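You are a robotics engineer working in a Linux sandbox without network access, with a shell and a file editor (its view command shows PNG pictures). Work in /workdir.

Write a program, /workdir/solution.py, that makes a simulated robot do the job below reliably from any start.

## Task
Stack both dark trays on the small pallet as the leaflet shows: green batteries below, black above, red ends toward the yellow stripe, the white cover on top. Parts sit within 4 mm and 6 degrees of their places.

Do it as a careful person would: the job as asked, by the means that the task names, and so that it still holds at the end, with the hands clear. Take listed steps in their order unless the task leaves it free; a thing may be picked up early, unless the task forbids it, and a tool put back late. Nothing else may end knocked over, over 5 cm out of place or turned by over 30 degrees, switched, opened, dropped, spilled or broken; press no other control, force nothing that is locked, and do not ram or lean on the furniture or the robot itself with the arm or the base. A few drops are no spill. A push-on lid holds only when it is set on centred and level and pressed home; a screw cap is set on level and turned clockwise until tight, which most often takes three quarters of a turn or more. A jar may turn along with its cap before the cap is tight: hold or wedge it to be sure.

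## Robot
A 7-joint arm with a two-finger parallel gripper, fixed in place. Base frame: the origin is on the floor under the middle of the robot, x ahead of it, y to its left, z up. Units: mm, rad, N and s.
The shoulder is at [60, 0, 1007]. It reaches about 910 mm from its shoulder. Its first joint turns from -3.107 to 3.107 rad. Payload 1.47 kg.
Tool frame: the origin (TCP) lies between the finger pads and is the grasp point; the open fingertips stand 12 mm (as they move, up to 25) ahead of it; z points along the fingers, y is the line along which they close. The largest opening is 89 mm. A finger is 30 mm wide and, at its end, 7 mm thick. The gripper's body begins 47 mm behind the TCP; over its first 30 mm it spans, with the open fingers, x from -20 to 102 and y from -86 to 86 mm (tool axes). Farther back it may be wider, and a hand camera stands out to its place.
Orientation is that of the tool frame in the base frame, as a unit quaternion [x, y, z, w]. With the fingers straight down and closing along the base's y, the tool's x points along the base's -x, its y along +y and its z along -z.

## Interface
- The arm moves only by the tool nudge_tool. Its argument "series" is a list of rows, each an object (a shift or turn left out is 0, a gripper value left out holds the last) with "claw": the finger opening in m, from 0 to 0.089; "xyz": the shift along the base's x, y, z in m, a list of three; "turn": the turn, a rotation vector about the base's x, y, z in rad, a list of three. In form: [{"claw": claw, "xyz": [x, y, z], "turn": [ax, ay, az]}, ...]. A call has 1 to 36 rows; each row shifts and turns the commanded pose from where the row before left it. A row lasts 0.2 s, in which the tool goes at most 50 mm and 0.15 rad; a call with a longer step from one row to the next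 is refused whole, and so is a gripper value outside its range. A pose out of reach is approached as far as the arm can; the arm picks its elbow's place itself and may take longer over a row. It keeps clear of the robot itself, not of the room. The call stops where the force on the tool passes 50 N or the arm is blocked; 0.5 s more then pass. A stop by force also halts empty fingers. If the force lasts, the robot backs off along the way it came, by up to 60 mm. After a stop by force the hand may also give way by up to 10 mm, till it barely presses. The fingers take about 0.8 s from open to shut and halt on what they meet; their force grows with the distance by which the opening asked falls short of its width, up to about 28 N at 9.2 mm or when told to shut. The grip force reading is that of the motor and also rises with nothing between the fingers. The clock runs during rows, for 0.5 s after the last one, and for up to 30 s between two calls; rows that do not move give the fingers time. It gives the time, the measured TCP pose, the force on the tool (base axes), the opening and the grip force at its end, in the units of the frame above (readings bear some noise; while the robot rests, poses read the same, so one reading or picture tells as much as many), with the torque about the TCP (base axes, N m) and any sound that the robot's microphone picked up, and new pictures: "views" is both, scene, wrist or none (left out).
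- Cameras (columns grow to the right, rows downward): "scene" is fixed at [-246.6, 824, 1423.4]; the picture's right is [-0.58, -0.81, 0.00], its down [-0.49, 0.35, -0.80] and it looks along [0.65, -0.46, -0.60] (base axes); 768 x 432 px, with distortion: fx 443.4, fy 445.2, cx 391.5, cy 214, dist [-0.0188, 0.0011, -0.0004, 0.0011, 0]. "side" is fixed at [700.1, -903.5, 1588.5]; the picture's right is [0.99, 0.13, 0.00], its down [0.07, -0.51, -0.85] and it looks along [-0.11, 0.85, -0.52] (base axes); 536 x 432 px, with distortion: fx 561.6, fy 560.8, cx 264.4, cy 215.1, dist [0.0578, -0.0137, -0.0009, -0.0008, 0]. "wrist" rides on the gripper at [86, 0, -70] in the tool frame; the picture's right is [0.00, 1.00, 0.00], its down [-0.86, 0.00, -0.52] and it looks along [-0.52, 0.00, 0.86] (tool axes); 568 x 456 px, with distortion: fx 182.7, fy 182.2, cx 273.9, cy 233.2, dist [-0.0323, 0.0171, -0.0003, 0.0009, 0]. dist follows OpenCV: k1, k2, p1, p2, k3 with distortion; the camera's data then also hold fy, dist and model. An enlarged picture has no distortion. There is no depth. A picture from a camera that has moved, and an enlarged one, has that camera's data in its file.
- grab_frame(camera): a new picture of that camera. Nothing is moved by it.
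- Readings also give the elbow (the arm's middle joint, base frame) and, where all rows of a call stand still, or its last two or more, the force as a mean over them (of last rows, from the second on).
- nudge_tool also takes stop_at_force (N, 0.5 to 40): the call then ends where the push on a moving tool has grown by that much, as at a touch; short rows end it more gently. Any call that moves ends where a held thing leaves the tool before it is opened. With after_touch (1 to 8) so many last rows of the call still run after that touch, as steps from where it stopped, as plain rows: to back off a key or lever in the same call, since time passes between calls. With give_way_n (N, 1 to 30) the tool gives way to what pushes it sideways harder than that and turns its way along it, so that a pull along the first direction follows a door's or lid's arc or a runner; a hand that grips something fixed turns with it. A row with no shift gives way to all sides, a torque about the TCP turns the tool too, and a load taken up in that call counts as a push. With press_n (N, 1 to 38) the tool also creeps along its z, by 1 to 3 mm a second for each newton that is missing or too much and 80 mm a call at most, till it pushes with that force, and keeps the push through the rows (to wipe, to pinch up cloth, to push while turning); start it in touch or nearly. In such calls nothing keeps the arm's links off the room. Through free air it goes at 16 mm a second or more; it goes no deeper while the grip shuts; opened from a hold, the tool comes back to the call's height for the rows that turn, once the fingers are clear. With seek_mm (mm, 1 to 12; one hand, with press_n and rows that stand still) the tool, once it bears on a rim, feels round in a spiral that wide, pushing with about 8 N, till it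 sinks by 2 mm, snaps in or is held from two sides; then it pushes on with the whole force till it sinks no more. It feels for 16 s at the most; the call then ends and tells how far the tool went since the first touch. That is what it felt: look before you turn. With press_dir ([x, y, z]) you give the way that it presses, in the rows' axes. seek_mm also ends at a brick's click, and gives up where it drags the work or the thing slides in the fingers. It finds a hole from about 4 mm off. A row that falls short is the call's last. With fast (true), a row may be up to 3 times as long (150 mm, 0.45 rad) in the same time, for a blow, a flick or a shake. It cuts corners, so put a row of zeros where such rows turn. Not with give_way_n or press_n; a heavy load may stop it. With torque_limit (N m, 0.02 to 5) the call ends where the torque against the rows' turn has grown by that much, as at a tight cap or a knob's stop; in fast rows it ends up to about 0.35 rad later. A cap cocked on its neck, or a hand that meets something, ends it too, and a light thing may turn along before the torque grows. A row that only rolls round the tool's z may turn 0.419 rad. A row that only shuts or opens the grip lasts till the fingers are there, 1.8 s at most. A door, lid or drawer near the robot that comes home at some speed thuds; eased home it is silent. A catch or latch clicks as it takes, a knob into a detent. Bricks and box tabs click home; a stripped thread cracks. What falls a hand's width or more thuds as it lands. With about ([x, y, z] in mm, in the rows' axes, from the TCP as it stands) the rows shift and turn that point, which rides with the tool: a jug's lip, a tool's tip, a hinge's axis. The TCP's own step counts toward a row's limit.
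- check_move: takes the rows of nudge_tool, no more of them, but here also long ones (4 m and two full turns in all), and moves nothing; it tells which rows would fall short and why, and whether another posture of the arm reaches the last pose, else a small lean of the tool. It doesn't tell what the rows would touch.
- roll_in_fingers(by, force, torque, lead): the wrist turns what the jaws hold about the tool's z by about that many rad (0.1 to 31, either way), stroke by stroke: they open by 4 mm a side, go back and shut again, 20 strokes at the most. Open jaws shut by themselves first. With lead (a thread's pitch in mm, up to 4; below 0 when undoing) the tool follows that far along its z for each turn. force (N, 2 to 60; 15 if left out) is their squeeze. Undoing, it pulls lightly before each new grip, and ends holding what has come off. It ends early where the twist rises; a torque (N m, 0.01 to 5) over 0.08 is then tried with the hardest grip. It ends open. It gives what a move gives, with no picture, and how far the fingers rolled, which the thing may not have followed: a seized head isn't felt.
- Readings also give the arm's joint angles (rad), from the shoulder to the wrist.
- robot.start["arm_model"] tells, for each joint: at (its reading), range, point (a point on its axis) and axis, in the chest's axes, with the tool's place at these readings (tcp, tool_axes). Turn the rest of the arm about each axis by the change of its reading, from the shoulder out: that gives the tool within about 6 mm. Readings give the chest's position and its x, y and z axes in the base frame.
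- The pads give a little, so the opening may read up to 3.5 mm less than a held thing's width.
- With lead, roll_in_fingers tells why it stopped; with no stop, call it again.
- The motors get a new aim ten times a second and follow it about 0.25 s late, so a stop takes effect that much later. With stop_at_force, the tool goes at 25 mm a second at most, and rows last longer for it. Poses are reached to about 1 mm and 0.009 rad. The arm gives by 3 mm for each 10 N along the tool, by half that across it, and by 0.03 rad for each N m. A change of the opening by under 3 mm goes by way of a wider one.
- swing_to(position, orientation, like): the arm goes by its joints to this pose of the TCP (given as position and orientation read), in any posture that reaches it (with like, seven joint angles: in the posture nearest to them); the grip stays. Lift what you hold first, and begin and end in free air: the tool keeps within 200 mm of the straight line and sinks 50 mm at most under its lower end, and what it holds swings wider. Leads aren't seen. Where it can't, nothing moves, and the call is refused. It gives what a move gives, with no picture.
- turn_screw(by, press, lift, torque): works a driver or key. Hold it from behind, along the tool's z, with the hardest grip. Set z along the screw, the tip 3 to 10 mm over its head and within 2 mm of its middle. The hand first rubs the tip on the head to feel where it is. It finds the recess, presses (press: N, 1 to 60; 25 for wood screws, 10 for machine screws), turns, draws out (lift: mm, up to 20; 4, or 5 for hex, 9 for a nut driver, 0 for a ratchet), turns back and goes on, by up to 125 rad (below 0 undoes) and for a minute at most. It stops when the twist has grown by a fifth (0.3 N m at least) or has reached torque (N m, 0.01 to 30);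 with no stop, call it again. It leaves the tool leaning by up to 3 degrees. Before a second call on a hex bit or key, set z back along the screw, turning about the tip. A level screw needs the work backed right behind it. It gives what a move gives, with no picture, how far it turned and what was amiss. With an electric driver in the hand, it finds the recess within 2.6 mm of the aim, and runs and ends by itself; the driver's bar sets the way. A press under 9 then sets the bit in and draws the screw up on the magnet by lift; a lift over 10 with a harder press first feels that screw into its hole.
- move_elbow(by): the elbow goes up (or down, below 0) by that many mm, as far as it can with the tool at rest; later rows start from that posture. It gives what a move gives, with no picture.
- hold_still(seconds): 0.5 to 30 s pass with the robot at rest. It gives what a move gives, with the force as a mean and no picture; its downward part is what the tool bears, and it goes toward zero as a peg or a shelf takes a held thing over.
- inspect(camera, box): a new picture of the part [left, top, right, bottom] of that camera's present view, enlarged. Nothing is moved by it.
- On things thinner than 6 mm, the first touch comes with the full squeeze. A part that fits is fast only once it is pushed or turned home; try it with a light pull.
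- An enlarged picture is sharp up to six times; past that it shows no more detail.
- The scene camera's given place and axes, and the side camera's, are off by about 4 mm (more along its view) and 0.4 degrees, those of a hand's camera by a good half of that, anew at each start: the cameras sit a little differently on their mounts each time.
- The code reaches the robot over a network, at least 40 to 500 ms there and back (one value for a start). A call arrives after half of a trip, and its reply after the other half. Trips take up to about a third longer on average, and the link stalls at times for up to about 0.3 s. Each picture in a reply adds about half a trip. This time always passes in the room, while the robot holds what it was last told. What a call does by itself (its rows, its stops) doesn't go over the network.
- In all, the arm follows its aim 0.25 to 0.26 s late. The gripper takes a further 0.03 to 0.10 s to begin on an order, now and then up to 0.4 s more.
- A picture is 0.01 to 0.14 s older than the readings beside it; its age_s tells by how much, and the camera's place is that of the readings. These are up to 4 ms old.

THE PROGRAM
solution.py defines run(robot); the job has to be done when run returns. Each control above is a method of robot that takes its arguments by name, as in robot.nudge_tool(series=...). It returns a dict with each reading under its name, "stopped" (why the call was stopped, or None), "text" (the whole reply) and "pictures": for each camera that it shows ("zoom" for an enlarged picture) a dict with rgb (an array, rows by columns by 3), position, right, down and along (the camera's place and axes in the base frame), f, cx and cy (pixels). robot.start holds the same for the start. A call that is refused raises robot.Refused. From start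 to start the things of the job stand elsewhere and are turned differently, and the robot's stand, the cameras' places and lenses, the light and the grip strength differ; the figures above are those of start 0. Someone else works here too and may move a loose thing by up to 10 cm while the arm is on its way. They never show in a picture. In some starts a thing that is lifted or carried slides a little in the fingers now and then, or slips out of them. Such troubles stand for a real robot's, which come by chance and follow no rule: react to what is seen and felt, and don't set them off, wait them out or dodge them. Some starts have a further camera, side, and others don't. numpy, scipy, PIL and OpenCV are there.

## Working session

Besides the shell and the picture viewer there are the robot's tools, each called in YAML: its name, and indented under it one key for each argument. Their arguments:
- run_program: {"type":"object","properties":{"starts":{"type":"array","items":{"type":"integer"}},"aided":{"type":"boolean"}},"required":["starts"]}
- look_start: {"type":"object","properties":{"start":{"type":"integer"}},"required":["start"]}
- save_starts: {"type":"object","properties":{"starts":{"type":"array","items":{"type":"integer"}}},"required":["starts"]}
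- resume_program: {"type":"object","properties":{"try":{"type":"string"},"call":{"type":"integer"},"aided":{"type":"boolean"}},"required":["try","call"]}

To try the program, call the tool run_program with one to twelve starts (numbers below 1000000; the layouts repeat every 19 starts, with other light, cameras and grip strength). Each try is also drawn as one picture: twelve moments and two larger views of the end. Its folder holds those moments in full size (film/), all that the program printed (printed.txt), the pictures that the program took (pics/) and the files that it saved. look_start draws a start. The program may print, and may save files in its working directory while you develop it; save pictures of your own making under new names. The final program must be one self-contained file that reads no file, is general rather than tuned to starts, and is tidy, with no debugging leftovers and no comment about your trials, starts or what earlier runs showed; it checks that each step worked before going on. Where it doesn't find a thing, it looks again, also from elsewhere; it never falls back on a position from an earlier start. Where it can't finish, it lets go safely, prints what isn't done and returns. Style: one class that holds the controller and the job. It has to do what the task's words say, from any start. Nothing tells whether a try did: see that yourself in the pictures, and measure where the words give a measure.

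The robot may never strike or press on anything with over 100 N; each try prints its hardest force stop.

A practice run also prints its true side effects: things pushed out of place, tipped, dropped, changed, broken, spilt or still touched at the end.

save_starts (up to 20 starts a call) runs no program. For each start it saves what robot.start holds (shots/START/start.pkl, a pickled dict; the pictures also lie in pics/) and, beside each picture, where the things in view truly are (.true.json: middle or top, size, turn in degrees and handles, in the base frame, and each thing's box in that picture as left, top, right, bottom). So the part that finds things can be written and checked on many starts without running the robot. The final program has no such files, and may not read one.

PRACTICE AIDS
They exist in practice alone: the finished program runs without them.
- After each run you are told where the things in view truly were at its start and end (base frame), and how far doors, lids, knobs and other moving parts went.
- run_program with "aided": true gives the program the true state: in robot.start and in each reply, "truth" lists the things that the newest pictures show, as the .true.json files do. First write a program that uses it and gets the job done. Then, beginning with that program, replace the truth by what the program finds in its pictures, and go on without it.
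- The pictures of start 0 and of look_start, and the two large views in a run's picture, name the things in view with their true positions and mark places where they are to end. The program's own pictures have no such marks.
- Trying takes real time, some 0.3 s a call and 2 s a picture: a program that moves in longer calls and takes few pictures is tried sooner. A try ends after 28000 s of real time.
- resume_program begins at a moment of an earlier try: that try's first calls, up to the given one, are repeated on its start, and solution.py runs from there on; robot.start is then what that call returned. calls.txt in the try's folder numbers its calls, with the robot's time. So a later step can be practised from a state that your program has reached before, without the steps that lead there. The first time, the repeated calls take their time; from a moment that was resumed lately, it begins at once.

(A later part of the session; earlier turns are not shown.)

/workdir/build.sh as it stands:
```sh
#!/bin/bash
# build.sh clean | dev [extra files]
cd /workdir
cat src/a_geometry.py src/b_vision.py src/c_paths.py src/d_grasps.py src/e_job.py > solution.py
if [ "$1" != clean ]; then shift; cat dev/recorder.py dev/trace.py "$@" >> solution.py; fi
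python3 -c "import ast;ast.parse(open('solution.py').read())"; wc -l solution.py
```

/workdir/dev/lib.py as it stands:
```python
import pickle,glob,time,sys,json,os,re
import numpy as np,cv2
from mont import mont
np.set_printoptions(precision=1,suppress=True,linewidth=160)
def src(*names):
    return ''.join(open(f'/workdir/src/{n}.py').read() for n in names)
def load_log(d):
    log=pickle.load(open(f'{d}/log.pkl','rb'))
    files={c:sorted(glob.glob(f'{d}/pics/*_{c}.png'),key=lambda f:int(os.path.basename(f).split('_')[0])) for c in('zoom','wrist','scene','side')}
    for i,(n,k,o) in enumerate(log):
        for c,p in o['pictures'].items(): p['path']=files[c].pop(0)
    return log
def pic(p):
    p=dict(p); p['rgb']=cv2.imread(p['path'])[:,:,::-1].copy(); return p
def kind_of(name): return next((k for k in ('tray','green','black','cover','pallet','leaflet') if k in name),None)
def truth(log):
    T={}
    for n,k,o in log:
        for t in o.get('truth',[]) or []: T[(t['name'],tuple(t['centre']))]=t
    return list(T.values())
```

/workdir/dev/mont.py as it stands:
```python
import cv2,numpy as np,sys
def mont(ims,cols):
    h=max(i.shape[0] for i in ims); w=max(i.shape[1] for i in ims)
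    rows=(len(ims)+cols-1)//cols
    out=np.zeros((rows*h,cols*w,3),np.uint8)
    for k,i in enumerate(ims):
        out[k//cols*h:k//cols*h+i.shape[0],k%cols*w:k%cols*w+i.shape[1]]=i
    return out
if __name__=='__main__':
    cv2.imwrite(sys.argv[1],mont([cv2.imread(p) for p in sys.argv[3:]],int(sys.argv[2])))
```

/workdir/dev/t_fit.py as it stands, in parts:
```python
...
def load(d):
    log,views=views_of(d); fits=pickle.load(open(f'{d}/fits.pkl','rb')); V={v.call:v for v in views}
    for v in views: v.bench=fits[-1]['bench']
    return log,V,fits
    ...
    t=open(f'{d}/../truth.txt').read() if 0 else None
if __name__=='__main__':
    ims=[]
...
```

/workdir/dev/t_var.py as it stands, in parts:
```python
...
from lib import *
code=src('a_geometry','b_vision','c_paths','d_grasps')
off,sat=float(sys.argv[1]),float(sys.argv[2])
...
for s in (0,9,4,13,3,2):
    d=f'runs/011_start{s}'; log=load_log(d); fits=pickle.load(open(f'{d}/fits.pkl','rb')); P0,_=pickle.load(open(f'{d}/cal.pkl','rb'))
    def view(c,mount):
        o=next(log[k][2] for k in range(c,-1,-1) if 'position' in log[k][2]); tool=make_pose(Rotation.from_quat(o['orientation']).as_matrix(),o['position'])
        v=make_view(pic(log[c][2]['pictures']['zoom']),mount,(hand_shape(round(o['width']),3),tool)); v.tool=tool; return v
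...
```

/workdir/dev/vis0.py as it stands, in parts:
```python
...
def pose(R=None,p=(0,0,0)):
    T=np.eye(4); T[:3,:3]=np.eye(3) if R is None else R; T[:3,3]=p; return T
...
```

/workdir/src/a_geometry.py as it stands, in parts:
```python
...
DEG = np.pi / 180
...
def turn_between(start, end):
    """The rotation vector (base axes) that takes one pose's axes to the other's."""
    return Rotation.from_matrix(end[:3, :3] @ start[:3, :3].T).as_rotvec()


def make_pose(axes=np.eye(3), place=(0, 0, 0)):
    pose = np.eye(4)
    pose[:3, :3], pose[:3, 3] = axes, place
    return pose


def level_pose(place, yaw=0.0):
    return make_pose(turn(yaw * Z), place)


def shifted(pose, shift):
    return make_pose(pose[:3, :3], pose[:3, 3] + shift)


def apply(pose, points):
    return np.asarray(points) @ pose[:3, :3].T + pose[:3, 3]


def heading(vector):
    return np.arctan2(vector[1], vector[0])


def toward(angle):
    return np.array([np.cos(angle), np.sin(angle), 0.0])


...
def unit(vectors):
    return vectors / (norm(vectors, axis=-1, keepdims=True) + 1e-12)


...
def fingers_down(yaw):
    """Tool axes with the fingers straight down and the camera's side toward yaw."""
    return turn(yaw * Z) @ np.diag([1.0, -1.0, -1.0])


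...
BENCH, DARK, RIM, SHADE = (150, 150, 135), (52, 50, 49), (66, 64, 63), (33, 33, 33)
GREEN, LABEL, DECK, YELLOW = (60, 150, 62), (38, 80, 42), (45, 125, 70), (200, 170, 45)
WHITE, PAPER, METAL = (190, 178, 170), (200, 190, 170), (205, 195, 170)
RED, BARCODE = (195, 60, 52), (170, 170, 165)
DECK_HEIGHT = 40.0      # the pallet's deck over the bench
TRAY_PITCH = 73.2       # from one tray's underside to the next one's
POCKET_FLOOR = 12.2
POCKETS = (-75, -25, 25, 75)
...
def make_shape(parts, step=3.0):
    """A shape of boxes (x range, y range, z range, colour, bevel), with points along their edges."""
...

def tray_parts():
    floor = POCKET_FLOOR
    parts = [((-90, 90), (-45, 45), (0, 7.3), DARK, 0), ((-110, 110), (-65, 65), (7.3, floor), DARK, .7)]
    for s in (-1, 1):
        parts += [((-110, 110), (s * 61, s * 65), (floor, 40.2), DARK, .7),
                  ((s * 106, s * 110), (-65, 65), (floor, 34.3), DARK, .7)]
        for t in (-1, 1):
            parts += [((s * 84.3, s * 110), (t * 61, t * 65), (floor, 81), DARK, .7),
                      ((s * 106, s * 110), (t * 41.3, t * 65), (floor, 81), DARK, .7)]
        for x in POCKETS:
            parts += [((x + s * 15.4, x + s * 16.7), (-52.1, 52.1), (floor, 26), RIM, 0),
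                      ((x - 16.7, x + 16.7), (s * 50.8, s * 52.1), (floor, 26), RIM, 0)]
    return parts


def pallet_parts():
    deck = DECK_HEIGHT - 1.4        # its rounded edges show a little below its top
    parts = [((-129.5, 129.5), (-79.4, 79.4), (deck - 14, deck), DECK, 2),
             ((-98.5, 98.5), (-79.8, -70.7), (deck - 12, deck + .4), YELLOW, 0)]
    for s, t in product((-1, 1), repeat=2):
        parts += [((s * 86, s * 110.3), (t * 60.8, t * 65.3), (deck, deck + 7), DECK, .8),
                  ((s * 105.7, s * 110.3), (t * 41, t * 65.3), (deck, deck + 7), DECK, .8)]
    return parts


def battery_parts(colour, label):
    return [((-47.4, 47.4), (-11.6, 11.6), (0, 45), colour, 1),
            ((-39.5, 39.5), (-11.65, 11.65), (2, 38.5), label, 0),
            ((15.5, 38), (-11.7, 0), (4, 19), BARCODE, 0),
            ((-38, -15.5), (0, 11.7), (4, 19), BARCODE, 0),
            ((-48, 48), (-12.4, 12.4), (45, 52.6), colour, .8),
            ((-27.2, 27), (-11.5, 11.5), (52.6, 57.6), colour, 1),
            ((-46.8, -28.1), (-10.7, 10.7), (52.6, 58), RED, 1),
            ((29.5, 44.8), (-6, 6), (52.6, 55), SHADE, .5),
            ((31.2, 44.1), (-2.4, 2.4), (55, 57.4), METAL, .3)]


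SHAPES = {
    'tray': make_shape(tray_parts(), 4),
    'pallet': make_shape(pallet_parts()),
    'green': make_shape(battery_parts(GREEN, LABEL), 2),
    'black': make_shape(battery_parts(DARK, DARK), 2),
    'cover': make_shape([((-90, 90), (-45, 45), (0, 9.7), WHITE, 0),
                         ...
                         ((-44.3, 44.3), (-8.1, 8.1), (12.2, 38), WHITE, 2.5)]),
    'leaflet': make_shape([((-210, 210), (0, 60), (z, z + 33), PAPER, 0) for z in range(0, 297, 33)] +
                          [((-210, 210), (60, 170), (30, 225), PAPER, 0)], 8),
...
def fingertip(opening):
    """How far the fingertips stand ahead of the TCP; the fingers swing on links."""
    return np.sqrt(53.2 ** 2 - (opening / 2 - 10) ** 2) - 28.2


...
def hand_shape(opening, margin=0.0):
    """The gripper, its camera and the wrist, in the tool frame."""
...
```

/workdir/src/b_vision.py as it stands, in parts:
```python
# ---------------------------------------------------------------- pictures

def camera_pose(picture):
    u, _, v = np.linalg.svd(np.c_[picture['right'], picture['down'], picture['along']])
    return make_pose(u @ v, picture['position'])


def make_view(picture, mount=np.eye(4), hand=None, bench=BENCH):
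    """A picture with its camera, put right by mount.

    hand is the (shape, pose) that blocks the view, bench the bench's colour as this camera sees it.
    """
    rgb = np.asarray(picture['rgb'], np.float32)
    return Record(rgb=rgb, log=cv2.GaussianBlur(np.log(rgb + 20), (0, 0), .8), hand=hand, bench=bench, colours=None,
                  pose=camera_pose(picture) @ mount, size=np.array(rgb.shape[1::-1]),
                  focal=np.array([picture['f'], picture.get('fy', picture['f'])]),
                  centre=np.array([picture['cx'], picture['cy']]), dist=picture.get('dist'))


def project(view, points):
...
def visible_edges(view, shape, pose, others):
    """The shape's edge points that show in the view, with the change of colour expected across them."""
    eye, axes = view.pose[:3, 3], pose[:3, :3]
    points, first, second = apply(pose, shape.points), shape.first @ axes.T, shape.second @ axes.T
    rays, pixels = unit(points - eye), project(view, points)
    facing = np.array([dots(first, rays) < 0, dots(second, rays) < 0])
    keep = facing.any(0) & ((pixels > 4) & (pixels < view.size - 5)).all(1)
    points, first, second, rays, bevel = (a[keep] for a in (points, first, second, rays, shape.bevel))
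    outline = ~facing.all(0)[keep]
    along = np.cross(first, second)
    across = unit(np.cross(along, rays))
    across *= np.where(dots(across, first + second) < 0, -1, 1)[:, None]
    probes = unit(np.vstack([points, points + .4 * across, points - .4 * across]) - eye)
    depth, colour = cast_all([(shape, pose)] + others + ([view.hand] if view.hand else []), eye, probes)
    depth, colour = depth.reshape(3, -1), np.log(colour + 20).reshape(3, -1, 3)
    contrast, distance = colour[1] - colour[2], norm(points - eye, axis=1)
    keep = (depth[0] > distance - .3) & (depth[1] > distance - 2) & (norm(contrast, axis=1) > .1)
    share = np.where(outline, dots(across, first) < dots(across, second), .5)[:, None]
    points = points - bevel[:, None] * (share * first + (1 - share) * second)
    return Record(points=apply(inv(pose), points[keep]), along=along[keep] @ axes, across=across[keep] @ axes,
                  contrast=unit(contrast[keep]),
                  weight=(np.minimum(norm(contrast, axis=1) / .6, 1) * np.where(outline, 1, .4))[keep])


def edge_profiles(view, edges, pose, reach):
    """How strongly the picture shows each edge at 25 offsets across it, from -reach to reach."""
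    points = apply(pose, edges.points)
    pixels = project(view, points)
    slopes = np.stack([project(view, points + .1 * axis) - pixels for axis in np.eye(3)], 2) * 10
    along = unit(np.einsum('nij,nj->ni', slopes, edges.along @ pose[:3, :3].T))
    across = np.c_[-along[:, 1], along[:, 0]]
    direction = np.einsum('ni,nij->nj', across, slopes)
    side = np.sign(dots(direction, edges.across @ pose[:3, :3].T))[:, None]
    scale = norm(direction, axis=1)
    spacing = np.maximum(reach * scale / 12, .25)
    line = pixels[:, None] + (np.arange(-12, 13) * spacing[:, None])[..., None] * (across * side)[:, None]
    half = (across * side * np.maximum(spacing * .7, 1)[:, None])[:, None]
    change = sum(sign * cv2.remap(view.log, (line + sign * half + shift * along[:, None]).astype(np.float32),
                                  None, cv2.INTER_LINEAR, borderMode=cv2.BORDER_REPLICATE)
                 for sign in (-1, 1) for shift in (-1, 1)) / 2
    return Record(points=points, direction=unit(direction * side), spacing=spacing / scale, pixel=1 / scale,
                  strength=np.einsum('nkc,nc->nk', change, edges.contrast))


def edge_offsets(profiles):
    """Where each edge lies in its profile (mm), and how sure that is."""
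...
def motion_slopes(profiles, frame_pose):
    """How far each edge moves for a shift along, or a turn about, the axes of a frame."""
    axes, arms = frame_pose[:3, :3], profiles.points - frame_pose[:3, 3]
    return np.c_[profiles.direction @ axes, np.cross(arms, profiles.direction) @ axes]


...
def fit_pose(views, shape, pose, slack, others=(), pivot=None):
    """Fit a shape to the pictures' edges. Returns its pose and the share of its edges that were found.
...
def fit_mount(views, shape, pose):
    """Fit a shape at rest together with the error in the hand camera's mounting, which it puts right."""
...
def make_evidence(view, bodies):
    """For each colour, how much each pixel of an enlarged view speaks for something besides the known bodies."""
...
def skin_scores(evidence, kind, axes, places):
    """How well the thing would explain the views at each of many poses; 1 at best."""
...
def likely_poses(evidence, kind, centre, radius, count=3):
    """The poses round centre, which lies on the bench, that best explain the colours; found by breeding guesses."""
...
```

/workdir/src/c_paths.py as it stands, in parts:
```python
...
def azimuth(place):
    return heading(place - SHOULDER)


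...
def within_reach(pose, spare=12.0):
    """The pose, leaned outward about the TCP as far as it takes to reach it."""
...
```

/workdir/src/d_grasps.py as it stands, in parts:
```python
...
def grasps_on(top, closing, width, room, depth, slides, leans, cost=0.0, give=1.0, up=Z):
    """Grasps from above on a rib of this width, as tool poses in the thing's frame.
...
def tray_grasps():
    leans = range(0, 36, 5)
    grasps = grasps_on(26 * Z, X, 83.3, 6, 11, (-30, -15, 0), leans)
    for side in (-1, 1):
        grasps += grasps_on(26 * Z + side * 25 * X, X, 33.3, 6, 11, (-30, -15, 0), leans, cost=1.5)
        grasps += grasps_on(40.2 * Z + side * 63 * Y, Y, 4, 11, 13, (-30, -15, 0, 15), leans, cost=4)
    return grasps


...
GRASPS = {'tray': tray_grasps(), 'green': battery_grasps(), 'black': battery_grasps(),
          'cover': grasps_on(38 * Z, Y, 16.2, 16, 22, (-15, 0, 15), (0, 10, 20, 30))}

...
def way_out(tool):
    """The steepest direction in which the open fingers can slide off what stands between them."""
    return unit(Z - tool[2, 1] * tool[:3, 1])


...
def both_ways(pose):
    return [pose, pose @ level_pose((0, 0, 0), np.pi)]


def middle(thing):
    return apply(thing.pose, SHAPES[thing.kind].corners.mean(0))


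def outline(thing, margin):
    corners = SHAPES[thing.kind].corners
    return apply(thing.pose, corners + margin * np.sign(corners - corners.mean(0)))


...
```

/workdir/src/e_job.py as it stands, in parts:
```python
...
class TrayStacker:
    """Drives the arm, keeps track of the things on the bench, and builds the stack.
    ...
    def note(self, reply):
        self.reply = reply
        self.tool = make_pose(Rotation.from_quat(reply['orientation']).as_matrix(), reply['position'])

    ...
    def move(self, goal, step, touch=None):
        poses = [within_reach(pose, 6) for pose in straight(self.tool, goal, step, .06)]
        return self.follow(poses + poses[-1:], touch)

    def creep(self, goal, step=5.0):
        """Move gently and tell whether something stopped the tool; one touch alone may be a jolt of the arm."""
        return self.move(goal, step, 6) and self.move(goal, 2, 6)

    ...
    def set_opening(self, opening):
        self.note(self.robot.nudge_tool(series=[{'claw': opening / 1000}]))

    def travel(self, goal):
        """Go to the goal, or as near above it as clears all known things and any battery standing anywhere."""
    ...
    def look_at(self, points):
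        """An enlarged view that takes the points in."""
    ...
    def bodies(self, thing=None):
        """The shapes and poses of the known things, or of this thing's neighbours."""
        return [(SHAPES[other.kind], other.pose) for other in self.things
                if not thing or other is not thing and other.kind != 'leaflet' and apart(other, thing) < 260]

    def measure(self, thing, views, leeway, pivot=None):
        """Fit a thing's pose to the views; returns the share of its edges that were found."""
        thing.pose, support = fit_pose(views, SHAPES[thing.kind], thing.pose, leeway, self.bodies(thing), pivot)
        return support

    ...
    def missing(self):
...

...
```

```bash
cd /workdir && python3 - <<'EOF'
t=open('src/b_vision.py').read()
t=t.replace("log=cv2.GaussianBlur(np.log(rgb + 20), (0, 0), .8)","smooth=cv2.GaussianBlur(rgb / 100, (0, 0), .8)")
t=t.replace("np.log(colour + 20).reshape(3, -1, 3)","colour.reshape(3, -1, 3) / 100").replace("view.log","view.smooth")
t=t.replace("axis=1) / .6, 1)","axis=1) / 1.2, 1)")
open('src/b_vision.py','w').write(t)
EOF
cat > dev/t_dims.py <<'EOF'
import sys
from lib import *
code=src('a_geometry','b_vision','c_paths','d_grasps')
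code=code.replace("    points = points - bevel","    raw = points\n    points = points - bevel").replace("contrast=unit(contrast[keep]),","contrast=unit(contrast[keep]), raw=apply(inv(pose), raw[keep]), first=first[keep] @ axes, second=second[keep] @ axes,")
exec(code)
def slack(shift, lift, tilt, spin): return np.array([shift, shift, lift, tilt * DEG, tilt * DEG, spin * DEG])
kinds=sys.argv[1].split(','); groups=[]
for s in (0,9,4,13,3,2):
    d=f'runs/011_start{s}'; log=load_log(d); fits=pickle.load(open(f'{d}/fits.pkl','rb'))
    def view(c,mount):
        o=next(log[k][2] for k in range(c,-1,-1) if 'position' in log[k][2]); tool=make_pose(Rotation.from_quat(o['orientation']).as_matrix(),o['position'])
        v=make_view(pic(log[c][2]['pictures']['zoom']),mount,(hand_shape(round(o['width']),3),tool)); v.tool=tool; return v
    cal=[view(c,np.eye(4)) for c in(5,7,9,11,13)]
    P,mount=fit_mount(cal,SHAPES['pallet'],fits[0]['pose'])
    if 'pallet' in kinds: groups.append((cal,'pallet',level_pose(np.r_[P[:2,3],740],heading(P[:3,0])),[]))
    for f in fits[1:]:
        if f['kind'] in kinds and f['slack'][1]!=1 and f['pose'][2,2]>.995:
            z=min((740,780,853,792,865,926),key=lambda z:abs(z-f['pose'][2,3]))
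            if f['kind'] in('green','black') and z!=740 and len(f['calls'])<2: continue
            views=[view(c,mount) for c in f['calls']]; others=[(SHAPES[a],b) for a,b in f['others']]
            p,sup=fit_pose(views,SHAPES[f['kind']],level_pose(np.r_[f['pose'][:2,3],z],heading(f['pose'][:3,0])),slack(2,1.2,0,1),others)
            p[2,3]=z; groups.append((views,f['kind'],p,others))
names={}; rows=[]
def key(kind,raw,n):
    a=int(abs(n).argmax()); c=raw[a]; sg=int(round(n[a]))
    if kind=='tray' and a==0 and abs(c)<95 and raw[2]<27 and abs(raw[1])<53: x=min(POCKETS,key=lambda x:abs(x-c)); return 'px',round(abs(c-x),1),int(sg*np.sign(c-x))
    if a==2 or (a==0 and kind in('green','black')) or (a==1 and kind=='pallet' and abs(c)>66): return 'xyz'[a],round(c,1),sg
    return 'xyz'[a],round(abs(c),1),int(sg*np.sign(c))
for gi,(views,kind,p,others) in enumerate(groups):
    for v in views:
        e=visible_edges(v,SHAPES[kind],p,others); pr=edge_profiles(v,e,p,2.5); off,sure=edge_offsets(pr); dl=pr.direction@p[:3,:3]; sl=motion_slopes(pr,p)
        for i in range(len(off)):
            r={('g',gi,0):sl[i,0],('g',gi,1):sl[i,1],('g',gi,2):sl[i,5]/100}
            for n in (e.first[i],e.second[i]): r[key(kind,e.raw[i],n)]=dl[i]@n
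            rows.append(([(names.setdefault(k,len(names)),x) for k,x in r.items()],off[i],sure[i]*max(e.weight[i],.1)))
J=np.zeros((len(rows),len(names)))
for i,(r,_,_) in enumerate(rows):
    for k,x in r: J[i,k]=x
y=np.array([r[1] for r in rows]); w=np.array([r[2] for r in rows]); x=np.zeros(len(names))
for tol in (2,1.5,1,.7,.7,.7):
    t=w/(1+((y-J@x)/tol)**2)**2; A=J.T@(J*t[:,None])+np.eye(len(x))*2; x=np.linalg.solve(A,J.T@(t*y))
C=np.sqrt(np.diag(inv(A)))
for k,i in sorted((k,i) for k,i in names.items() if k[0]!='g'): print(k[0],k[1],'out' if k[2]>0 else 'in','->',round(k[1]+k[2]*x[i],2),f'+-{C[i]*3:.2f}')
EOF
(python3 dev/t_dims.py tray > v/o1; python3 dev/t_dims.py cover > v/o2 ) & (python3 dev/t_dims.py green,black > v/o3; python3 dev/t_dims.py pallet > v/o4 ); wait; for i in 1 2 3 4; do echo; paste -sd'|' v/o$i; done
```

```text
px 15.4 in -> 15.02 +-0.11|px 16.7 out -> 16.88 +-0.10|x 84.3 in -> 84.29 +-0.18|x 106.0 in -> 106.29 +-0.21|x 110.0 out -> 109.87 +-0.15|y 41.3 in -> 41.22 +-0.14|y 50.8 in -> 50.27 +-0.22|y 52.1 out -> 52.25 +-0.17|y 61.0 in -> 61.22 +-0.19|y 65.0 out -> 64.83 +-0.10|z 7.3 in -> 7.11 +-1.86|z 12.2 in -> 10.17 +-0.39|z 12.2 out -> 12.2 +-2.11|z 26.0 out -> 25.32 +-0.23|z 34.3 out -> 33.13 +-0.30|z 40.2 out -> 39.07 +-0.28|z 81.0 out -> 80.13 +-0.30

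x 44.3 out -> 45.7 +-0.61|x 109.8 out -> 109.61 +-0.32|y 8.1 out -> 8.33 +-0.36|y 64.8 out -> 64.75 +-0.19|z 9.7 in -> 9.53 +-2.03|z 12.2 in -> 12.88 +-1.60|z 12.2 out -> 11.18 +-0.56|z 38.0 out -> 37.46 +-1.56

x -48.0 in -> -47.85 +-0.36|x -47.4 in -> -46.99 +-0.25|x -46.8 in -> -46.67 +-0.24|x -39.5 in -> -40.34 +-0.47|x -38.0 in -> -37.34 +-0.44|x -28.1 out -> -28.2 +-0.25|x -27.2 in -> -27.15 +-0.25|x -15.5 out -> -14.41 +-0.44|x 15.5 in -> 14.25 +-0.36|x 27.0 out -> 27.18 +-0.23|x 29.5 in -> 28.92 +-0.26|x 31.2 in -> 30.91 +-0.31|x 38.0 out -> 36.95 +-0.36|x 39.5 out -> 39.85 +-0.38|x 44.1 out -> 43.98 +-0.29|x 44.8 out -> 44.97 +-0.24|x 47.4 out -> 47.04 +-0.22|x 48.0 out -> 47.94 +-0.23|y 2.4 out -> 2.41 +-0.09|y 6.0 out -> 5.98 +-0.10|y 10.7 out -> 10.39 +-0.08|y 11.5 out -> 11.65 +-0.07|y 11.6 out -> 11.64 +-0.07|y 11.7 out -> 12.06 +-0.13|y 12.4 out -> 12.38 +-0.05|z 0.0 in -> -0.68 +-0.38|z 2.0 in -> 1.12 +-0.70|z 4.0 in -> 6.09 +-0.74|z 19.0 out -> 19.62 +-0.78|z 38.5 out -> 38.16 +-0.75|z 45.0 in -> 44.4 +-1.65|z 52.6 in -> 52.34 +-0.26|z 52.6 out -> 52.43 +-0.23|z 55.0 in -> 56.57 +-0.41|z 55.0 out -> 54.4 +-0.39|z 57.4 out -> 56.7 +-0.29|z 57.6 out -> 57.43 +-0.19|z 58.0 out -> 57.57 +-0.19

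x 86.0 in -> 85.16 +-1.34|x 98.5 out -> 98.66 +-0.44|x 105.7 in -> 105.64 +-0.41|x 110.3 out -> 110.05 +-0.70|x 129.5 out -> 129.89 +-0.15|y -79.8 in -> -79.84 +-0.22|y -79.4 in -> -79.74 +-0.26|y -70.7 out -> -70.52 +-0.22|y 41.0 in -> 40.93 +-0.56|y 60.8 in -> 60.86 +-0.31|y 65.3 out -> 65.3 +-0.70|y 79.4 out -> 79.86 +-0.22|z 38.6 in -> 39.24 +-0.66|z 38.6 out -> 38.1 +-0.22|z 39.0 out -> 38.68 +-0.34|z 45.6 out -> 46.36 +-0.71
```

```bash
cd /workdir && python3 - <<'EOF'
t=open('src/a_geometry.py').read()
a=t.index('def tray_parts'); b=t.index("    'leaflet': make_shape")
t=t[:a]+'''def tray_parts():
    floor = 11
    parts = [((-90, 90), (-45, 45), (0, 7), DARK, 0), ((-110, 110), (-65, 65), (7, floor), DARK, .7)]
    for s in (-1, 1):
        parts += [((-110, 110), (s * 61.1, s * 65), (floor, 39), DARK, .7),
                  ((s * 106.2, s * 110), (-65, 65), (floor, 33), DARK, .7)]
        for t in (-1, 1):
            parts += [((s * 84.3, s * 110), (t * 61.1, t * 65), (floor, 80), DARK, .7),
                      ((s * 106.2, s * 110), (t * 41.2, t * 65), (floor, 80), DARK, .7)]
        for x in POCKETS:
            parts += [((x + s * 15.1, x + s * 16.8), (-52.2, 52.2), (floor, 25.2), RIM, 0),
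                      ((x - 16.8, x + 16.8), (s * 50.4, s * 52.2), (floor, 25.2), RIM, 0)]
    return parts


def pallet_parts():
    deck = DECK_HEIGHT - 1.8        # its rounded edges show a little below its top
    parts = [((-129.9, 129.9), (-79.8, 79.8), (deck - 14, deck), DECK, 2),
             ((-98.6, 98.6), (-79.9, -70.5), (deck - 12, deck + .5), YELLOW, 0)]
    for s, t in product((-1, 1), repeat=2):
        parts += [((s * 85.5, s * 110.1), (t * 60.9, t * 65.2), (deck, deck + 8), DECK, .8),
                  ((s * 105.7, s * 110.1), (t * 41, t * 65.2), (deck, deck + 8), DECK, .8)]
    return parts


def battery_parts(colour, label):
    return [((-47.1, 47.1), (-11.6, 11.6), (0, 45), colour, 1),
            ((-40, 40), (-11.7, 11.7), (1.5, 38.2), label, 0),
            ((14.3, 37.1), (-11.8, 0), (6, 19.6), BARCODE, 0),
            ((-37.1, -14.3), (0, 11.8), (6, 19.6), BARCODE, 0),
            ((-48, 48), (-12.4, 12.4), (45, 52.4), colour, .8),
            ((-27.2, 27.2), (-11.6, 11.6), (52.4, 57.5), colour, 1),
            ((-46.7, -28.2), (-10.4, 10.4), (52.4, 57.6), RED, 1),
            ((29, 45), (-6, 6), (52.4, 54.5), SHADE, .5),
            ((31, 44), (-2.4, 2.4), (54.5, 56.8), METAL, .3)]


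SHAPES = {
    'tray': make_shape(tray_parts(), 4),
    'pallet': make_shape(pallet_parts()),
    'green': make_shape(battery_parts(GREEN, LABEL), 2),
    'black': make_shape(battery_parts(DARK, DARK), 2),
    'cover': make_shape([((-90, 90), (-45, 45), (0, 8.7), WHITE, 0),
                         ((-109.7, 109.7), (-64.8, 64.8), (8.7, 11.2), WHITE, .7),
                         ((-45.3, 45.3), (-8.2, 8.2), (11.2, 37.5), WHITE, 2.5)]),
'''+t[b:]
t=t.replace('TRAY_PITCH = 73.2 ','TRAY_PITCH = 73.0 ').replace('POCKET_FLOOR = 12.2','POCKET_FLOOR = 11.8')
open('src/a_geometry.py','w').write(t)
t=open('src/d_grasps.py').read()
t=t.replace("grasps_on(26 * Z, X, 83.3, 6, 11,","grasps_on(25.2 * Z, X, 83.6, 6, 10,").replace("grasps_on(26 * Z + side * 25 * X, X, 33.3, 6, 11,","grasps_on(25.2 * Z + side * 25 * X, X, 33.6, 6, 10,").replace("grasps_on(40.2 * Z + side * 63 * Y, Y, 4, 11, 13,","grasps_on(39 * Z + side * 63 * Y, Y, 4, 11, 13,").replace("grasps_on(38 * Z, Y, 16.2, 16, 22,","grasps_on(37.5 * Z, Y, 16.4, 16, 21,")
open('src/d_grasps.py','w').write(t)
EOF
cat > dev/t_var.py <<'EOF'
import sys
from lib import *
code=src('a_geometry','b_vision','c_paths','d_grasps')
for a in sys.argv[1:]:
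    x,y=a.split('=>'); assert x in code,x; code=code.replace(x,y)
exec(code)
def slack(shift, lift, tilt, spin): return np.array([shift, shift, lift, tilt * DEG, tilt * DEG, spin * DEG])
def loader(d):
    log=load_log(d); fits=pickle.load(open(f'{d}/fits.pkl','rb'))
    def view(c,mount):
        o=next(log[k][2] for k in range(c,-1,-1) if 'position' in log[k][2]); tool=make_pose(Rotation.from_quat(o['orientation']).as_matrix(),o['position'])
        v=make_view(pic(log[c][2]['pictures']['zoom']),mount,(hand_shape(round(o['width']),3),tool),fits[-1]['bench']); v.tool=tool; return v
    P,mount=fit_mount([view(c,np.eye(4)) for c in(5,7,9,11,13)],SHAPES['pallet'],fits[0]['pose'])
    return log,fits,P,mount,lambda c: view(c,mount)
if __name__=='__main__':
  for s in (0,9,4,13,3,2):
    log,fits,P,mount,view=loader(f'runs/011_start{s}')
    o=f'{s:2} pallet {P[:3,3]} m {mount[:3,3]}'; k=0; o2=' '*45
    for f in fits:
        if f['kind'] in('tray','cover') and len(f['calls'])==2:
            views=[view(c) for c in f['calls']]; others=[(SHAPES[a],b) for a,b in f['others']]; S=SHAPES[f['kind']]
            goal=min(both_ways(level_pose(np.r_[P[:2,3],780+73*k],heading(P[:3,0]))),key=lambda g:norm(turn_between(g,f['pose'])))
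            mid=lambda p: apply(p,S.corners.mean(0))
            p,sup=fit_pose(views,S,f['guess'],f['slack'],others,f['pivot'])
            o+=f" | {sup:.2f} {(mid(p)-mid(goal))@P[:3,:3]} t{np.arccos(p[2,2])/DEG:.1f}"; k+=1
            p,sup=fit_pose(views,S,goal,slack(3,1,.3,1.5),others,f['pivot'])
            o2+=f" | {sup:.2f} {(mid(p)-mid(goal))@P[:3,:3]} t{np.arccos(p[2,2])/DEG:.1f}"
    print(o);print(o2)
EOF
python3 dev/t_var.py > v/o1 & python3 dev/t_var.py 'axis=1) / 1.2, 1)=>axis=1) / 2, 1)' > v/o2; wait; cat v/o1; echo; cat v/o2
```

```text
 0 pallet [584.3 370.9 740.1] m [-0.2 -1.4 -2.6] | 0.73 [ 0.1  1.5 -0.7] t0.4 | 0.71 [-0.6  1.2  0.2] t0.1 | 0.86 [ 0.1  0.4 -0.9] t0.6
                                              | 0.73 [ 0.1  1.4 -0.4] t0.1 | 0.73 [-0.6  1.2  0.2] t0.1 | 0.86 [ 0.1  0.6 -0.7] t0.2
 9 pallet [547.9 334.8 740.1] m [-1.3 -1.2  2.9] | 0.70 [-0.3  1.5  0.2] t0.1 | 0.56 [-0.5  0.8  1.3] t1.8 | 0.81 [ 0.5 -0.6  0.2] t0.3
                                              | 0.70 [-0.3  1.5  0.2] t0.1 | 0.50 [-0.3  0.1  1.2] t0.4 | 0.81 [ 0.5 -0.5  0.2] t0.1
 4 pallet [619.3 336.  740. ] m [-2.7  0.3  5.1] | 0.52 [-0.2 -2.3  0.1] t0.6 | 0.72 [-0.6 -1.2 -1. ] t0.3
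                                              | 0.50 [-0.2 -2.4 -0.2] t0.3 | 0.72 [-0.6 -1.2 -0.9] t0.2
13 pallet [548.4 336.3 739.7] m [ 2.7  0.1 -0.5] | 0.76 [ 0.3 -1.  -0.5] t0.1 | 0.81 [-0.2  0.  -0.4] t0.2 | 0.83 [ 1.   1.2 -0.7] t0.1
                                              | 0.76 [ 0.3 -1.  -0.5] t0.1 | 0.81 [-0.2  0.  -0.4] t0.1 | 0.83 [ 1.   1.2 -0.6] t0.1
 3 pallet [477.8 477.3 740.4] m [ 3.2 -0.7 -1. ] | 0.64 [-0.2  1.1  0.7] t0.1 | 0.79 [-0.3  1.9  0.5] t0.3 | 0.80 [-0.9  3.1  0.3] t0.2
                                              | 0.65 [-0.2  1.1  0.7] t0.1 | 0.79 [-0.3  1.9  0.5] t0.3 | 0.78 [-0.8  3.   0.3] t0.1
 2 pallet [583.8 442.2 740. ] m [ 1.  -0.5 -2.9] | 0.59 [-0.4  1.   0.1] t0.2 | 0.82 [0.2 2.5 0.2] t0.0 | 0.92 [-1.1  1.8 -0.2] t0.4
                                              | 0.61 [-0.4  0.9  0. ] t0.1 | 0.83 [0.2 2.5 0.2] t0.0 | 0.88 [-1.2  1.9 -0.1] t0.2

 0 pallet [584.3 370.9 740.2] m [-0.2 -1.4 -2.8] | 0.73 [ 0.1  1.7 -0.3] t0.2 | 0.74 [-0.6  1.3  0.3] t0.1 | 0.85 [ 0.2  0.4 -0.6] t0.6
                                              | 0.73 [ 0.1  1.7 -0.2] t0.1 | 0.75 [-0.6  1.3  0.3] t0.1 | 0.85 [ 0.2  0.6 -0.4] t0.1
 9 pallet [547.9 334.8 740.2] m [-1.3 -1.1  2.8] | 0.73 [-0.3  1.6  0.3] t0.1 | 0.61 [-0.4  0.8  1.3] t1.8 | 0.81 [ 0.5 -0.6  0.3] t0.3
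                                              | 0.73 [-0.3  1.5  0.3] t0.1 | 0.52 [-0.3  0.1  1.2] t0.3 | 0.82 [ 0.6 -0.5  0.3] t0.1
 4 pallet [619.3 336.  740.1] m [-2.7  0.4  5.1] | 0.55 [-0.3 -2.2  0.1] t0.6 | 0.76 [-0.6 -1.2 -0.9] t0.3
                                              | 0.53 [-0.3 -2.3 -0.2] t0.2 | 0.77 [-0.6 -1.2 -0.8] t0.2
13 pallet [548.4 336.3 739.8] m [ 2.6  0.1 -0.7] | 0.78 [ 0.3 -1.  -0.4] t0.1 | 0.84 [-0.2  0.  -0.2] t0.2 | 0.83 [ 1.1  1.2 -0.6] t0.1
                                              | 0.78 [ 0.3 -1.  -0.4] t0.1 | 0.84 [-0.2  0.  -0.2] t0.1 | 0.83 [ 1.   1.3 -0.5] t0.0
 3 pallet [477.7 477.3 740.4] m [ 3.2 -0.7 -1.1] | 0.68 [-0.2  1.1  0.8] t0.1 | 0.82 [-0.3  1.9  0.5] t0.4 | 0.79 [-0.9  3.1  0.3] t0.2
                                              | 0.69 [-0.2  1.1  0.8] t0.1 | 0.82 [-0.3  1.9  0.5] t0.3 | 0.76 [-0.8  3.1  0.3] t0.1
 2 pallet [583.8 442.2 740.1] m [ 1.  -0.4 -3. ] | 0.62 [-0.4  1.   0.1] t0.2 | 0.85 [0.2 2.5 0.2] t0.1 | 0.92 [-1.1  1.8 -0.2] t0.4
                                              | 0.65 [-0.4  0.9  0.1] t0.1 | 0.85 [0.2 2.5 0.2] t0.0 | 0.87 [-1.2  1.9  0. ] t0.1
```

```bash
cd /workdir && sed -i 's|axis=1) / 1.2, 1)|axis=1) / 2, 1)|' src/b_vision.py && cat > dev/t_grip.py <<'EOF'
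import sys
runs=sys.argv[1].split(','); sys.argv=sys.argv[:1]
from t_var import *
for s in runs:
    log,fits,P,mount,view=loader(f'runs/011_start{s}')
    for i,f in enumerate(fits):
        if len(f['calls'])==2:
            j=i-1
            while fits[j]['slack'][1]==1: j-=1
            seen=fits[i-3]; S=SHAPES[f['kind']]
            views=[view(c) for c in f['calls']]; others=[(SHAPES[a],b) for a,b in f['others']]
            p,sup=fit_pose(views,S,f['pose'],slack(3,3,2,2),others,f['pivot'])
            v=view(seen['calls'][0]); others=[(SHAPES[a],b) for a,b in seen['others']]
            k=max(c for c in range(f['calls'][0]) if log[c][0]=='nudge_tool' and 'stop_at_force' in log[c][1])
            o=log[k][2]; T=make_pose(Rotation.from_quat(o['orientation']).as_matrix(),o['position'])
            true=v.tool@inv(T)@p; a=np.array([0,0,20.])
            up=way_out(v.tool); pivot=make_pose(np.c_[np.cross(v.tool[:3,1],-up),v.tool[:3,1],-up],apply(v.tool,15*Z))
            o=f"{s:2} {f['kind']:5} chk {sup:.2f} slid {(apply(true,a)-apply(seen['guess'],a))@pivot[:3,:3]} sw {(turn_between(seen['guess'],true)@pivot[:3,:3])[1]/DEG:.0f}"; R=[]
            for slid,shift,swing,doubt in ((0,2,4,0),(6,2,5,.01),(12,2,5,.01),(18,2,5,.01),(6,12,15,.05)):
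                q,u=fit_pose([v],S,shifted(seen['guess'],-slid*up),np.array([shift,1.5,max(shift,4),2*DEG,swing*DEG,DEG]),others,pivot); R.append((u-doubt,q))
            q=max(R,key=lambda r:r[0])[1]; e=(apply(q,a)-apply(true,a))@pivot[:3,:3]
            if f['kind']=='tray' or abs(e).max()>1.2 or max(r[0] for r in R)<.75 or sup<.7 or R[0][1] is not q: print(o,[round(float(r[0]),2) for r in R],'err',e)
EOF
python3 dev/t_grip.py 0,9,4 > v/o1 & python3 dev/t_grip.py 13,3,2 > v/o2; wait; cat v/o1 v/o2
```

```text
0  tray  chk 0.75 slid [0.8 0.9 1.7] sw -0 [0.76, 0.64, 0.59, 0.58, 0.71] err [-1.3 -0.5 -2.5]
0  green chk 0.88 slid [ 2.3  1.  -0.6] sw -0 [0.92, 0.93, 0.46, 0.24, 0.92] err [-0.6 -0.1  2.4]
0  tray  chk 0.76 slid [ 0.2  1.3 -1.4] sw 0 [0.84, 0.8, 0.46, 0.36, 0.76] err [ 0.  -0.2  0.1]
9  tray  chk 0.74 slid [0.  0.9 0.9] sw 0 [0.59, 0.57, 0.31, 0.28, 0.47] err [ 0.4 -0.  -0.2]
9  green chk 0.88 slid [-3.6  0.2 -2.7] sw -5 [0.9, 0.84, 0.39, 0.3, 0.89] err [3.4 0.1 2.2]
9  tray  chk 0.61 slid [ 0.   0.7 13.7] sw -2 [0.26, 0.77, 0.77, 0.52, 0.46] err [ 0.6  2.  -1.6]
4  tray  chk 0.53 slid [ 0.4 -0.2  9. ] sw -2 [0.52, 0.61, 0.53, 0.27, 0.52] err [ 0.4  0.5 -3. ]
4  green chk 0.85 slid [-4.8  0.8 -2.1] sw -6 [0.87, 0.8, 0.29, 0.19, 0.84] err [ 4.5 -0.6  1.4]
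4  green chk 0.86 slid [-0.4  0.4 -0.2] sw -1 [0.98, 0.96, 0.58, 0.24, 0.93] err [ 0.9 -0.2 -1.3]
4  tray  chk 0.75 slid [-1.1  0.3  2.6] sw 0 [0.77, 0.77, 0.53, 0.5, 0.76] err [ 0.3 -0.1 -1.2]
4  black chk 0.81 slid [ 0.7  0.4 -1.7] sw -1 [0.83, 0.64, 0.52, 0.2, 0.83] err [ 0.8 -0.6 -0.8]
4  black chk 0.67 slid [ 1.6  0.1 -1.3] sw -0 [0.89, 0.63, 0.41, 0.29, 0.82] err [-0.3  0.1  0.9]
4  black chk 0.79 slid [ 2.6  0.2 -0.7] sw 0 [0.8, 0.68, 0.43, 0.31, 0.79] err [-2.2  0.2  0.4]
13 tray  chk 0.78 slid [ 0.8 -0.5 -0.1] sw 0 [0.79, 0.77, 0.45, 0.21, 0.7] err [-0.3 -0.5 -0.3]
13 green chk 0.87 slid [-2.   0.1  0.3] sw -1 [0.97, 0.93, 0.68, 0.28, 0.92] err [ 1.2  0.1 -1.2]
13 green chk 0.84 slid [ 2.9  0.2 -0. ] sw -0 [0.89, 0.93, 0.44, 0.25, 0.92] err [-0.8  0.3  1.7]
13 tray  chk 0.84 slid [ 1.2 -2.   2.5] sw -0 [0.84, 0.82, 0.53, 0.48, 0.79] err [ 0.   0.5 -0.2]
13 black chk 0.79 slid [-0.3  0.1 11.1] sw -0 [0.85, 0.87, 0.76, 0.55, 0.78] err [ 0.6  0.4 -6.4]
13 black chk 0.82 slid [0.1 0.2 7.5] sw -1 [0.77, 0.82, 0.82, 0.63, 0.74] err [ 2.  -0.1  2.9]
13 black chk 0.83 slid [-1.3 -0.1  1.3] sw 0 [0.83, 0.9, 0.48, 0.16, 0.86] err [0.3 0.4 1.1]
3  tray  chk 0.68 slid [-1.7  0.2 -1.9] sw 0 [0.79, 0.75, 0.47, 0.28, 0.75] err [-0.5  0.5  0.4]
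3  green chk 0.92 slid [ 0.2 -0.9  0.8] sw 0 [0.95, 0.96, 0.66, 0.24, 0.89] err [0.5 0.6 0.7]
3  green chk 0.92 slid [0.4 0.1 1.6] sw -1 [0.94, 0.96, 0.72, 0.28, 0.9] err [0.2 0.2 0.4]
3  green chk 0.92 slid [ 0.5  0.4 -0.5] sw -0 [0.94, 0.94, 0.6, 0.27, 0.9] err [ 0.2 -0.4  1.4]
3  tray  chk 0.82 slid [-0.2  0.7 -0.2] sw 0 [0.8, 0.79, 0.49, 0.35, 0.76] err [0.  0.1 0.2]
2  tray  chk 0.62 slid [-0.5  0.2 -1.3] sw 0 [0.78, 0.74, 0.4, 0.34, 0.72] err [ 0.3  0.2 -0.1]
2  green chk 0.87 slid [0.4 0.5 1.5] sw 0 [0.96, 0.95, 0.62, 0.19, 0.89] err [ 0.4 -0.1 -1.3]
2  green chk 0.85 slid [ 0.5  0.5 -0. ] sw -1 [0.97, 0.9, 0.53, 0.31, 0.94] err [ 0.4 -0.1 -1.7]
2  green chk 0.84 slid [-2.1  0.2  0.9] sw -2 [0.99, 0.83, 0.47, 0.37, 0.94] err [ 1.4 -0.1 -2.2]
2  tray  chk 0.85 slid [-1.2  0.3 -1.7] sw -1 [0.81, 0.78, 0.62, 0.33, 0.76] err [ 0.1 -0.2 -0.1]
2  black chk 0.75 slid [0.1 0.3 0.1] sw -1 [0.99, 0.69, 0.7, 0.53, 0.76] err [-0.2 -0.1 -1.2]
```

```bash
cd /workdir && cat > dev/mk_state.py <<'EOF'
import pickle,sys,numpy as np
d=sys.argv[1]; L=pickle.load(open(f'{d}/locs.pkl','rb'))[int(sys.argv[2])]
things=[(k,p.round(4).tolist(),f) for k,p,f in L['things']]+([(L['found'][0],L['found'][1].round(4).tolist(),False)] if L['found'] else [])
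print(f'''
def restore(robot):
    robot.start=robot.hold_still(seconds=.5); robot.start['pictures']=robot.grab_frame(camera='wrist')['pictures']
    s=TrayStacker(robot); _S['s']=s
    s.things=[Record(kind=k,pose=np.array(p),fixed=f) for k,p,f in {things}]
    s.mount=np.array({L['mount'].round(6).tolist()}); s.bench_colour=np.array({list(map(float,L['bench']))}); s.pallet=s.things[0]; s.bench_height=s.pallet.pose[2,3]
    return s
''')
EOF
python3 dev/mk_state.py runs/011_start4 -1 > dev/x_state.py; cat > dev/x_drag.py <<'EOF'
def _run(robot):
    s=restore(robot); t=s.things[-1]; m=middle(t); top=m+12.5*Z
    tool=within_reach(make_pose(fingers_down(azimuth(m)),top+25*Z)); tip=fingertip(50)
    for _ in range(3):
        low=apply(tool,[[x,0,tip] for x in(-13,13)]); low=low[low[:,2].argmin()]
        tool=within_reach(make_pose(fingers_down(azimuth(m)),tool[:3,3]+top+5*toward(azimuth(m))-low))
    s.travel(shifted(tool,50*Z)); s.set_opening(50); s.creep(shifted(tool,8*Z)); v=s.look_at(outline(t,40))
    print('touch',s.move(shifted(tool,-8*Z),2,6),s.reply['wrist_force'],s.tool[:3,3]-tool[:3,3])
    d=-toward(azimuth(m))
    for k in range(3):
        s.note(robot.nudge_tool(series=[{'xyz':(d*.004).tolist()}]*10,press_n=12,press_dir=[0,0,-1])); print(s.reply['wrist_force'],s.tool[:3,3]-tool[:3,3],s.reply['stopped'])
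    s.move(shifted(s.tool,60*Z),9); s.look_at(outline(t,100))
EOF
./build.sh dev dev/x_state.py dev/x_drag.py; sed -n 338,343p runs/011_start4/calls.txt | cut -c1-120
```

```text
1461 solution.py
338 685.4 s inspect
339 690.2 s nudge_tool
340 690.4 s inspect
341 698.1 s nudge_tool
342 698.3 s grab_frame
343 700.9 s nudge_tool
```

resume_program:
  try: "011_start4"
  call: 340

```text
start 4: the program ran to its end; ended at 708 s after 12 calls; force stops 0; side effects: none; picture: runs/012_start4/film.png
truly, at the start (base frame, mm): dark pocket tray middle [292.0, 617.0, 780.0], turned -150.0 degrees; slim green battery middle [413.0, 557.0, 769.0], turned -142.0 degrees; slim green battery middle [369.0, 351.0, 769.0], turned -156.0 degrees; slim green battery middle [279.0, 421.0, 769.0], turned 54.0 degrees; slim green battery middle [321.0, 287.0, 769.0], turned 138.0 degrees; dark pocket tray middle [861.0, 170.0, 780.0], turned -2.0 degrees; slim black battery middle [585.0, 42.0, 769.0], turned 30.0 degrees; slim black battery middle [675.0, 54.0, 769.0], turned 42.0 degrees; slim black battery middle [781.0, 11.0, 769.0], turned 130.0 degrees; slim black battery middle [789.0, -137.0, 769.0], turned -105.0 degrees; stack cover middle [482.0, 187.0, 759.0], turned -50.0 degrees
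truly, at the end (base frame, mm): dark pocket tray middle [618.0, 336.0, 820.0], turned 134.0 degrees; slim green battery middle [670.0, 281.0, 821.0], turned 45.0 degrees; slim green battery middle [634.0, 318.0, 821.0], turned 45.0 degrees; slim green battery middle [565.0, 389.0, 821.0], turned 45.0 degrees; slim green battery middle [601.0, 353.0, 821.0], turned 45.0 degrees; dark pocket tray middle [619.0, 336.0, 893.0], turned -46.0 degrees; slim black battery middle [602.0, 354.0, 894.0], turned 44.0 degrees; slim black battery middle [567.0, 389.0, 894.0], turned 45.0 degrees; slim black battery middle [636.0, 317.0, 894.0], turned 45.0 degrees; slim black battery middle [801.0, -79.0, 752.0], turned -49.0 degrees; stack cover middle [482.0, 187.0, 759.0], turned -50.0 degrees
touch True [-0.2, 0.3, 0.9] [0.4 0.  4.1]
[2.9, -0.6, 12.1] [-34.8   3.5   3.9] None
[4.2, -1.6, 12.3] [-73.5   7.6   3.7] None
[2.7, -0.2, 13.9] [-115.2   11.3    3.9] None
```

```bash
cd /workdir && cat > dev/t_loc.py <<'EOF'
import sys
args=sys.argv[1:]
from lib import *
exec(src('a_geometry','b_vision','c_paths','d_grasps','e_job'))
def case(d,n):
    log=load_log(d); L=pickle.load(open(f'{d}/locs.pkl','rb'))[n]
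    def view(c):
        o=next(log[k][2] for k in range(c,-1,-1) if 'position' in log[k][2]); tool=make_pose(Rotation.from_quat(o['orientation']).as_matrix(),o['position'])
        return make_view(pic(log[c][2]['pictures']['zoom']),L['mount'],(hand_shape(round(o['width']),3),tool),L['bench'])
    J=TrayStacker(Record(start=pickle.load(open('shots/0/start.pkl','rb'))))
    J.things=[Record(kind=k,pose=p,fixed=f) for k,p,f in L['things']]; J.pallet=J.things[0]; J.bench_height=J.pallet.pose[2,3]
    return J,[view(c) for c in L['calls']],L
def draw(v,items):
    im=v.rgb[:,:,::-1].astype(np.uint8).copy()
    for shape,pose,col in items:
        for p in project(v,apply(pose,visible_edges(v,shape,pose,[]).points)): cv2.circle(im,tuple(int(a) for a in np.rint(p)),0,col,-1)
    return im
if __name__=='__main__':
  ims=[]
  for a in args:
    d,n=a.split(':'); J,views,L=case('runs/'+d,int(n)); ev=[make_evidence(v,J.bodies()) for v in views]; items=[]
    for kind in J.missing():
        for pose in likely_poses(ev,kind,L['centre'],190):
            t=Record(kind=kind,pose=pose,fixed=False); s0=skin_scores(ev,kind,pose[None,:3,:3],pose[None,:3,3])[0]
            sup=J.measure(t,views,slack(6,6,5,5),make_pose(place=middle(t))); s1=skin_scores(ev,kind,t.pose[None,:3,:3],t.pose[None,:3,3])[0]
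            print(a,kind,f'{s0:.2f}->{s1:.2f} sup {sup:.2f}',middle(t),'x',t.pose[:3,0]*100,'z',t.pose[:3,2]*100); items.append((sup+s1,t))
    best=[(SHAPES[t.kind],t.pose,(0,255,255)) for _,t in sorted(items,key=lambda i:-i[0])[:1]]
    for v in views[::2]:
        p=f'v/f_{len(ims)}.png'; cv2.imwrite(p,draw(v,best)); ims.append(p)
  os.system('python3 dev/mont.py v/m.png 3 '+' '.join(ims))
EOF
python3 dev/t_loc.py 011_start4:0 011_start4:2; grep -A8 'search \[329' runs/011_start4/trace.txt | cut -c1-150
```

```text
011_start4:0 green 0.58->0.57 sup 0.48 [335.9 285.4 768.2] x [-78.   62.6   0.8] z [-3.1 -5.1 99.8]
011_start4:0 green 0.58->0.57 sup 0.64 [334.7 284.3 768.8] x [-77.7  63.    1. ] z [  0.7  -0.8 100. ]
011_start4:0 green 0.56->0.51 sup 0.44 [330.1 286.6 774.8] x [-78.6  57.9  21.8] z [ 16.7 -14.1  97.6]
011_start4:2 black 0.65->0.64 sup 0.78 [903.3 -91.6 750.7] x [ 12.8 -99.2   0.6] z [99.2 12.8 -1.2]
011_start4:2 black 0.59->0.66 sup 0.74 [903.1 -91.6 751.1] x [ 13.1 -99.1   0.3] z [98.7 13.1  9.1]
011_start4:2 black 0.66->0.64 sup 0.79 [903.3 -91.6 750.7] x [ 12.6 -99.2   1. ] z [99.2 12.6 -2.3]
[96 200s] search [329.2 283.2 841.8]
[106 219s] measure#13 green sup 0.63 [369.6 351.2 740.3] yaw -156.8 up [ -0.1  -0.9 100. ] d [-0.5 -0.1  1.4] r [ 0.5 -0.1 -0.3] 
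[106 219s] measure#14 green sup 0.16 [317.2 285.5 751.5] yaw 124.9 up [46.9 11.  87.6] d [-1.5  5.   2.9] r [ 5.6  1.4 -1.7] 
[106 219s] measure#15 green sup 0.21 [325.6 272.6 740.3] yaw 135.0 up [22.7 26.3 93.8] d [ 2.  -2.7 -2. ] r [ 2.5 -4.2  5.2] 
[106 219s] measure#16 green sup 0.17 [319.6 282.  749.8] yaw 124.8 up [45.5 21.4 86.4] d [2.2 8.3 1.8] r [ 7.8 -1.9 -1.1] 
[106 219s] locate [329.2 283.2 739. ] missing ['green'] -> None (6.7s)
[106 219s] search [308.4 365.8 739. ]
[117 251s] measure#17 green sup 0.61 [369.  351.3 740.1] yaw -156.5 up [  0.1  -0.1 100. ] d [-0.6  0.1 -0.2] r [-0.5  0.2  0.3] 
[117 251s] measure#18 green sup 0.67 [335.3 284.4 739.6] yaw 141.2 up [ -1.3   0.  100. ] d [ 1.3 -3.5 -0.1] r [-4.7 -1.   1.2] 
```

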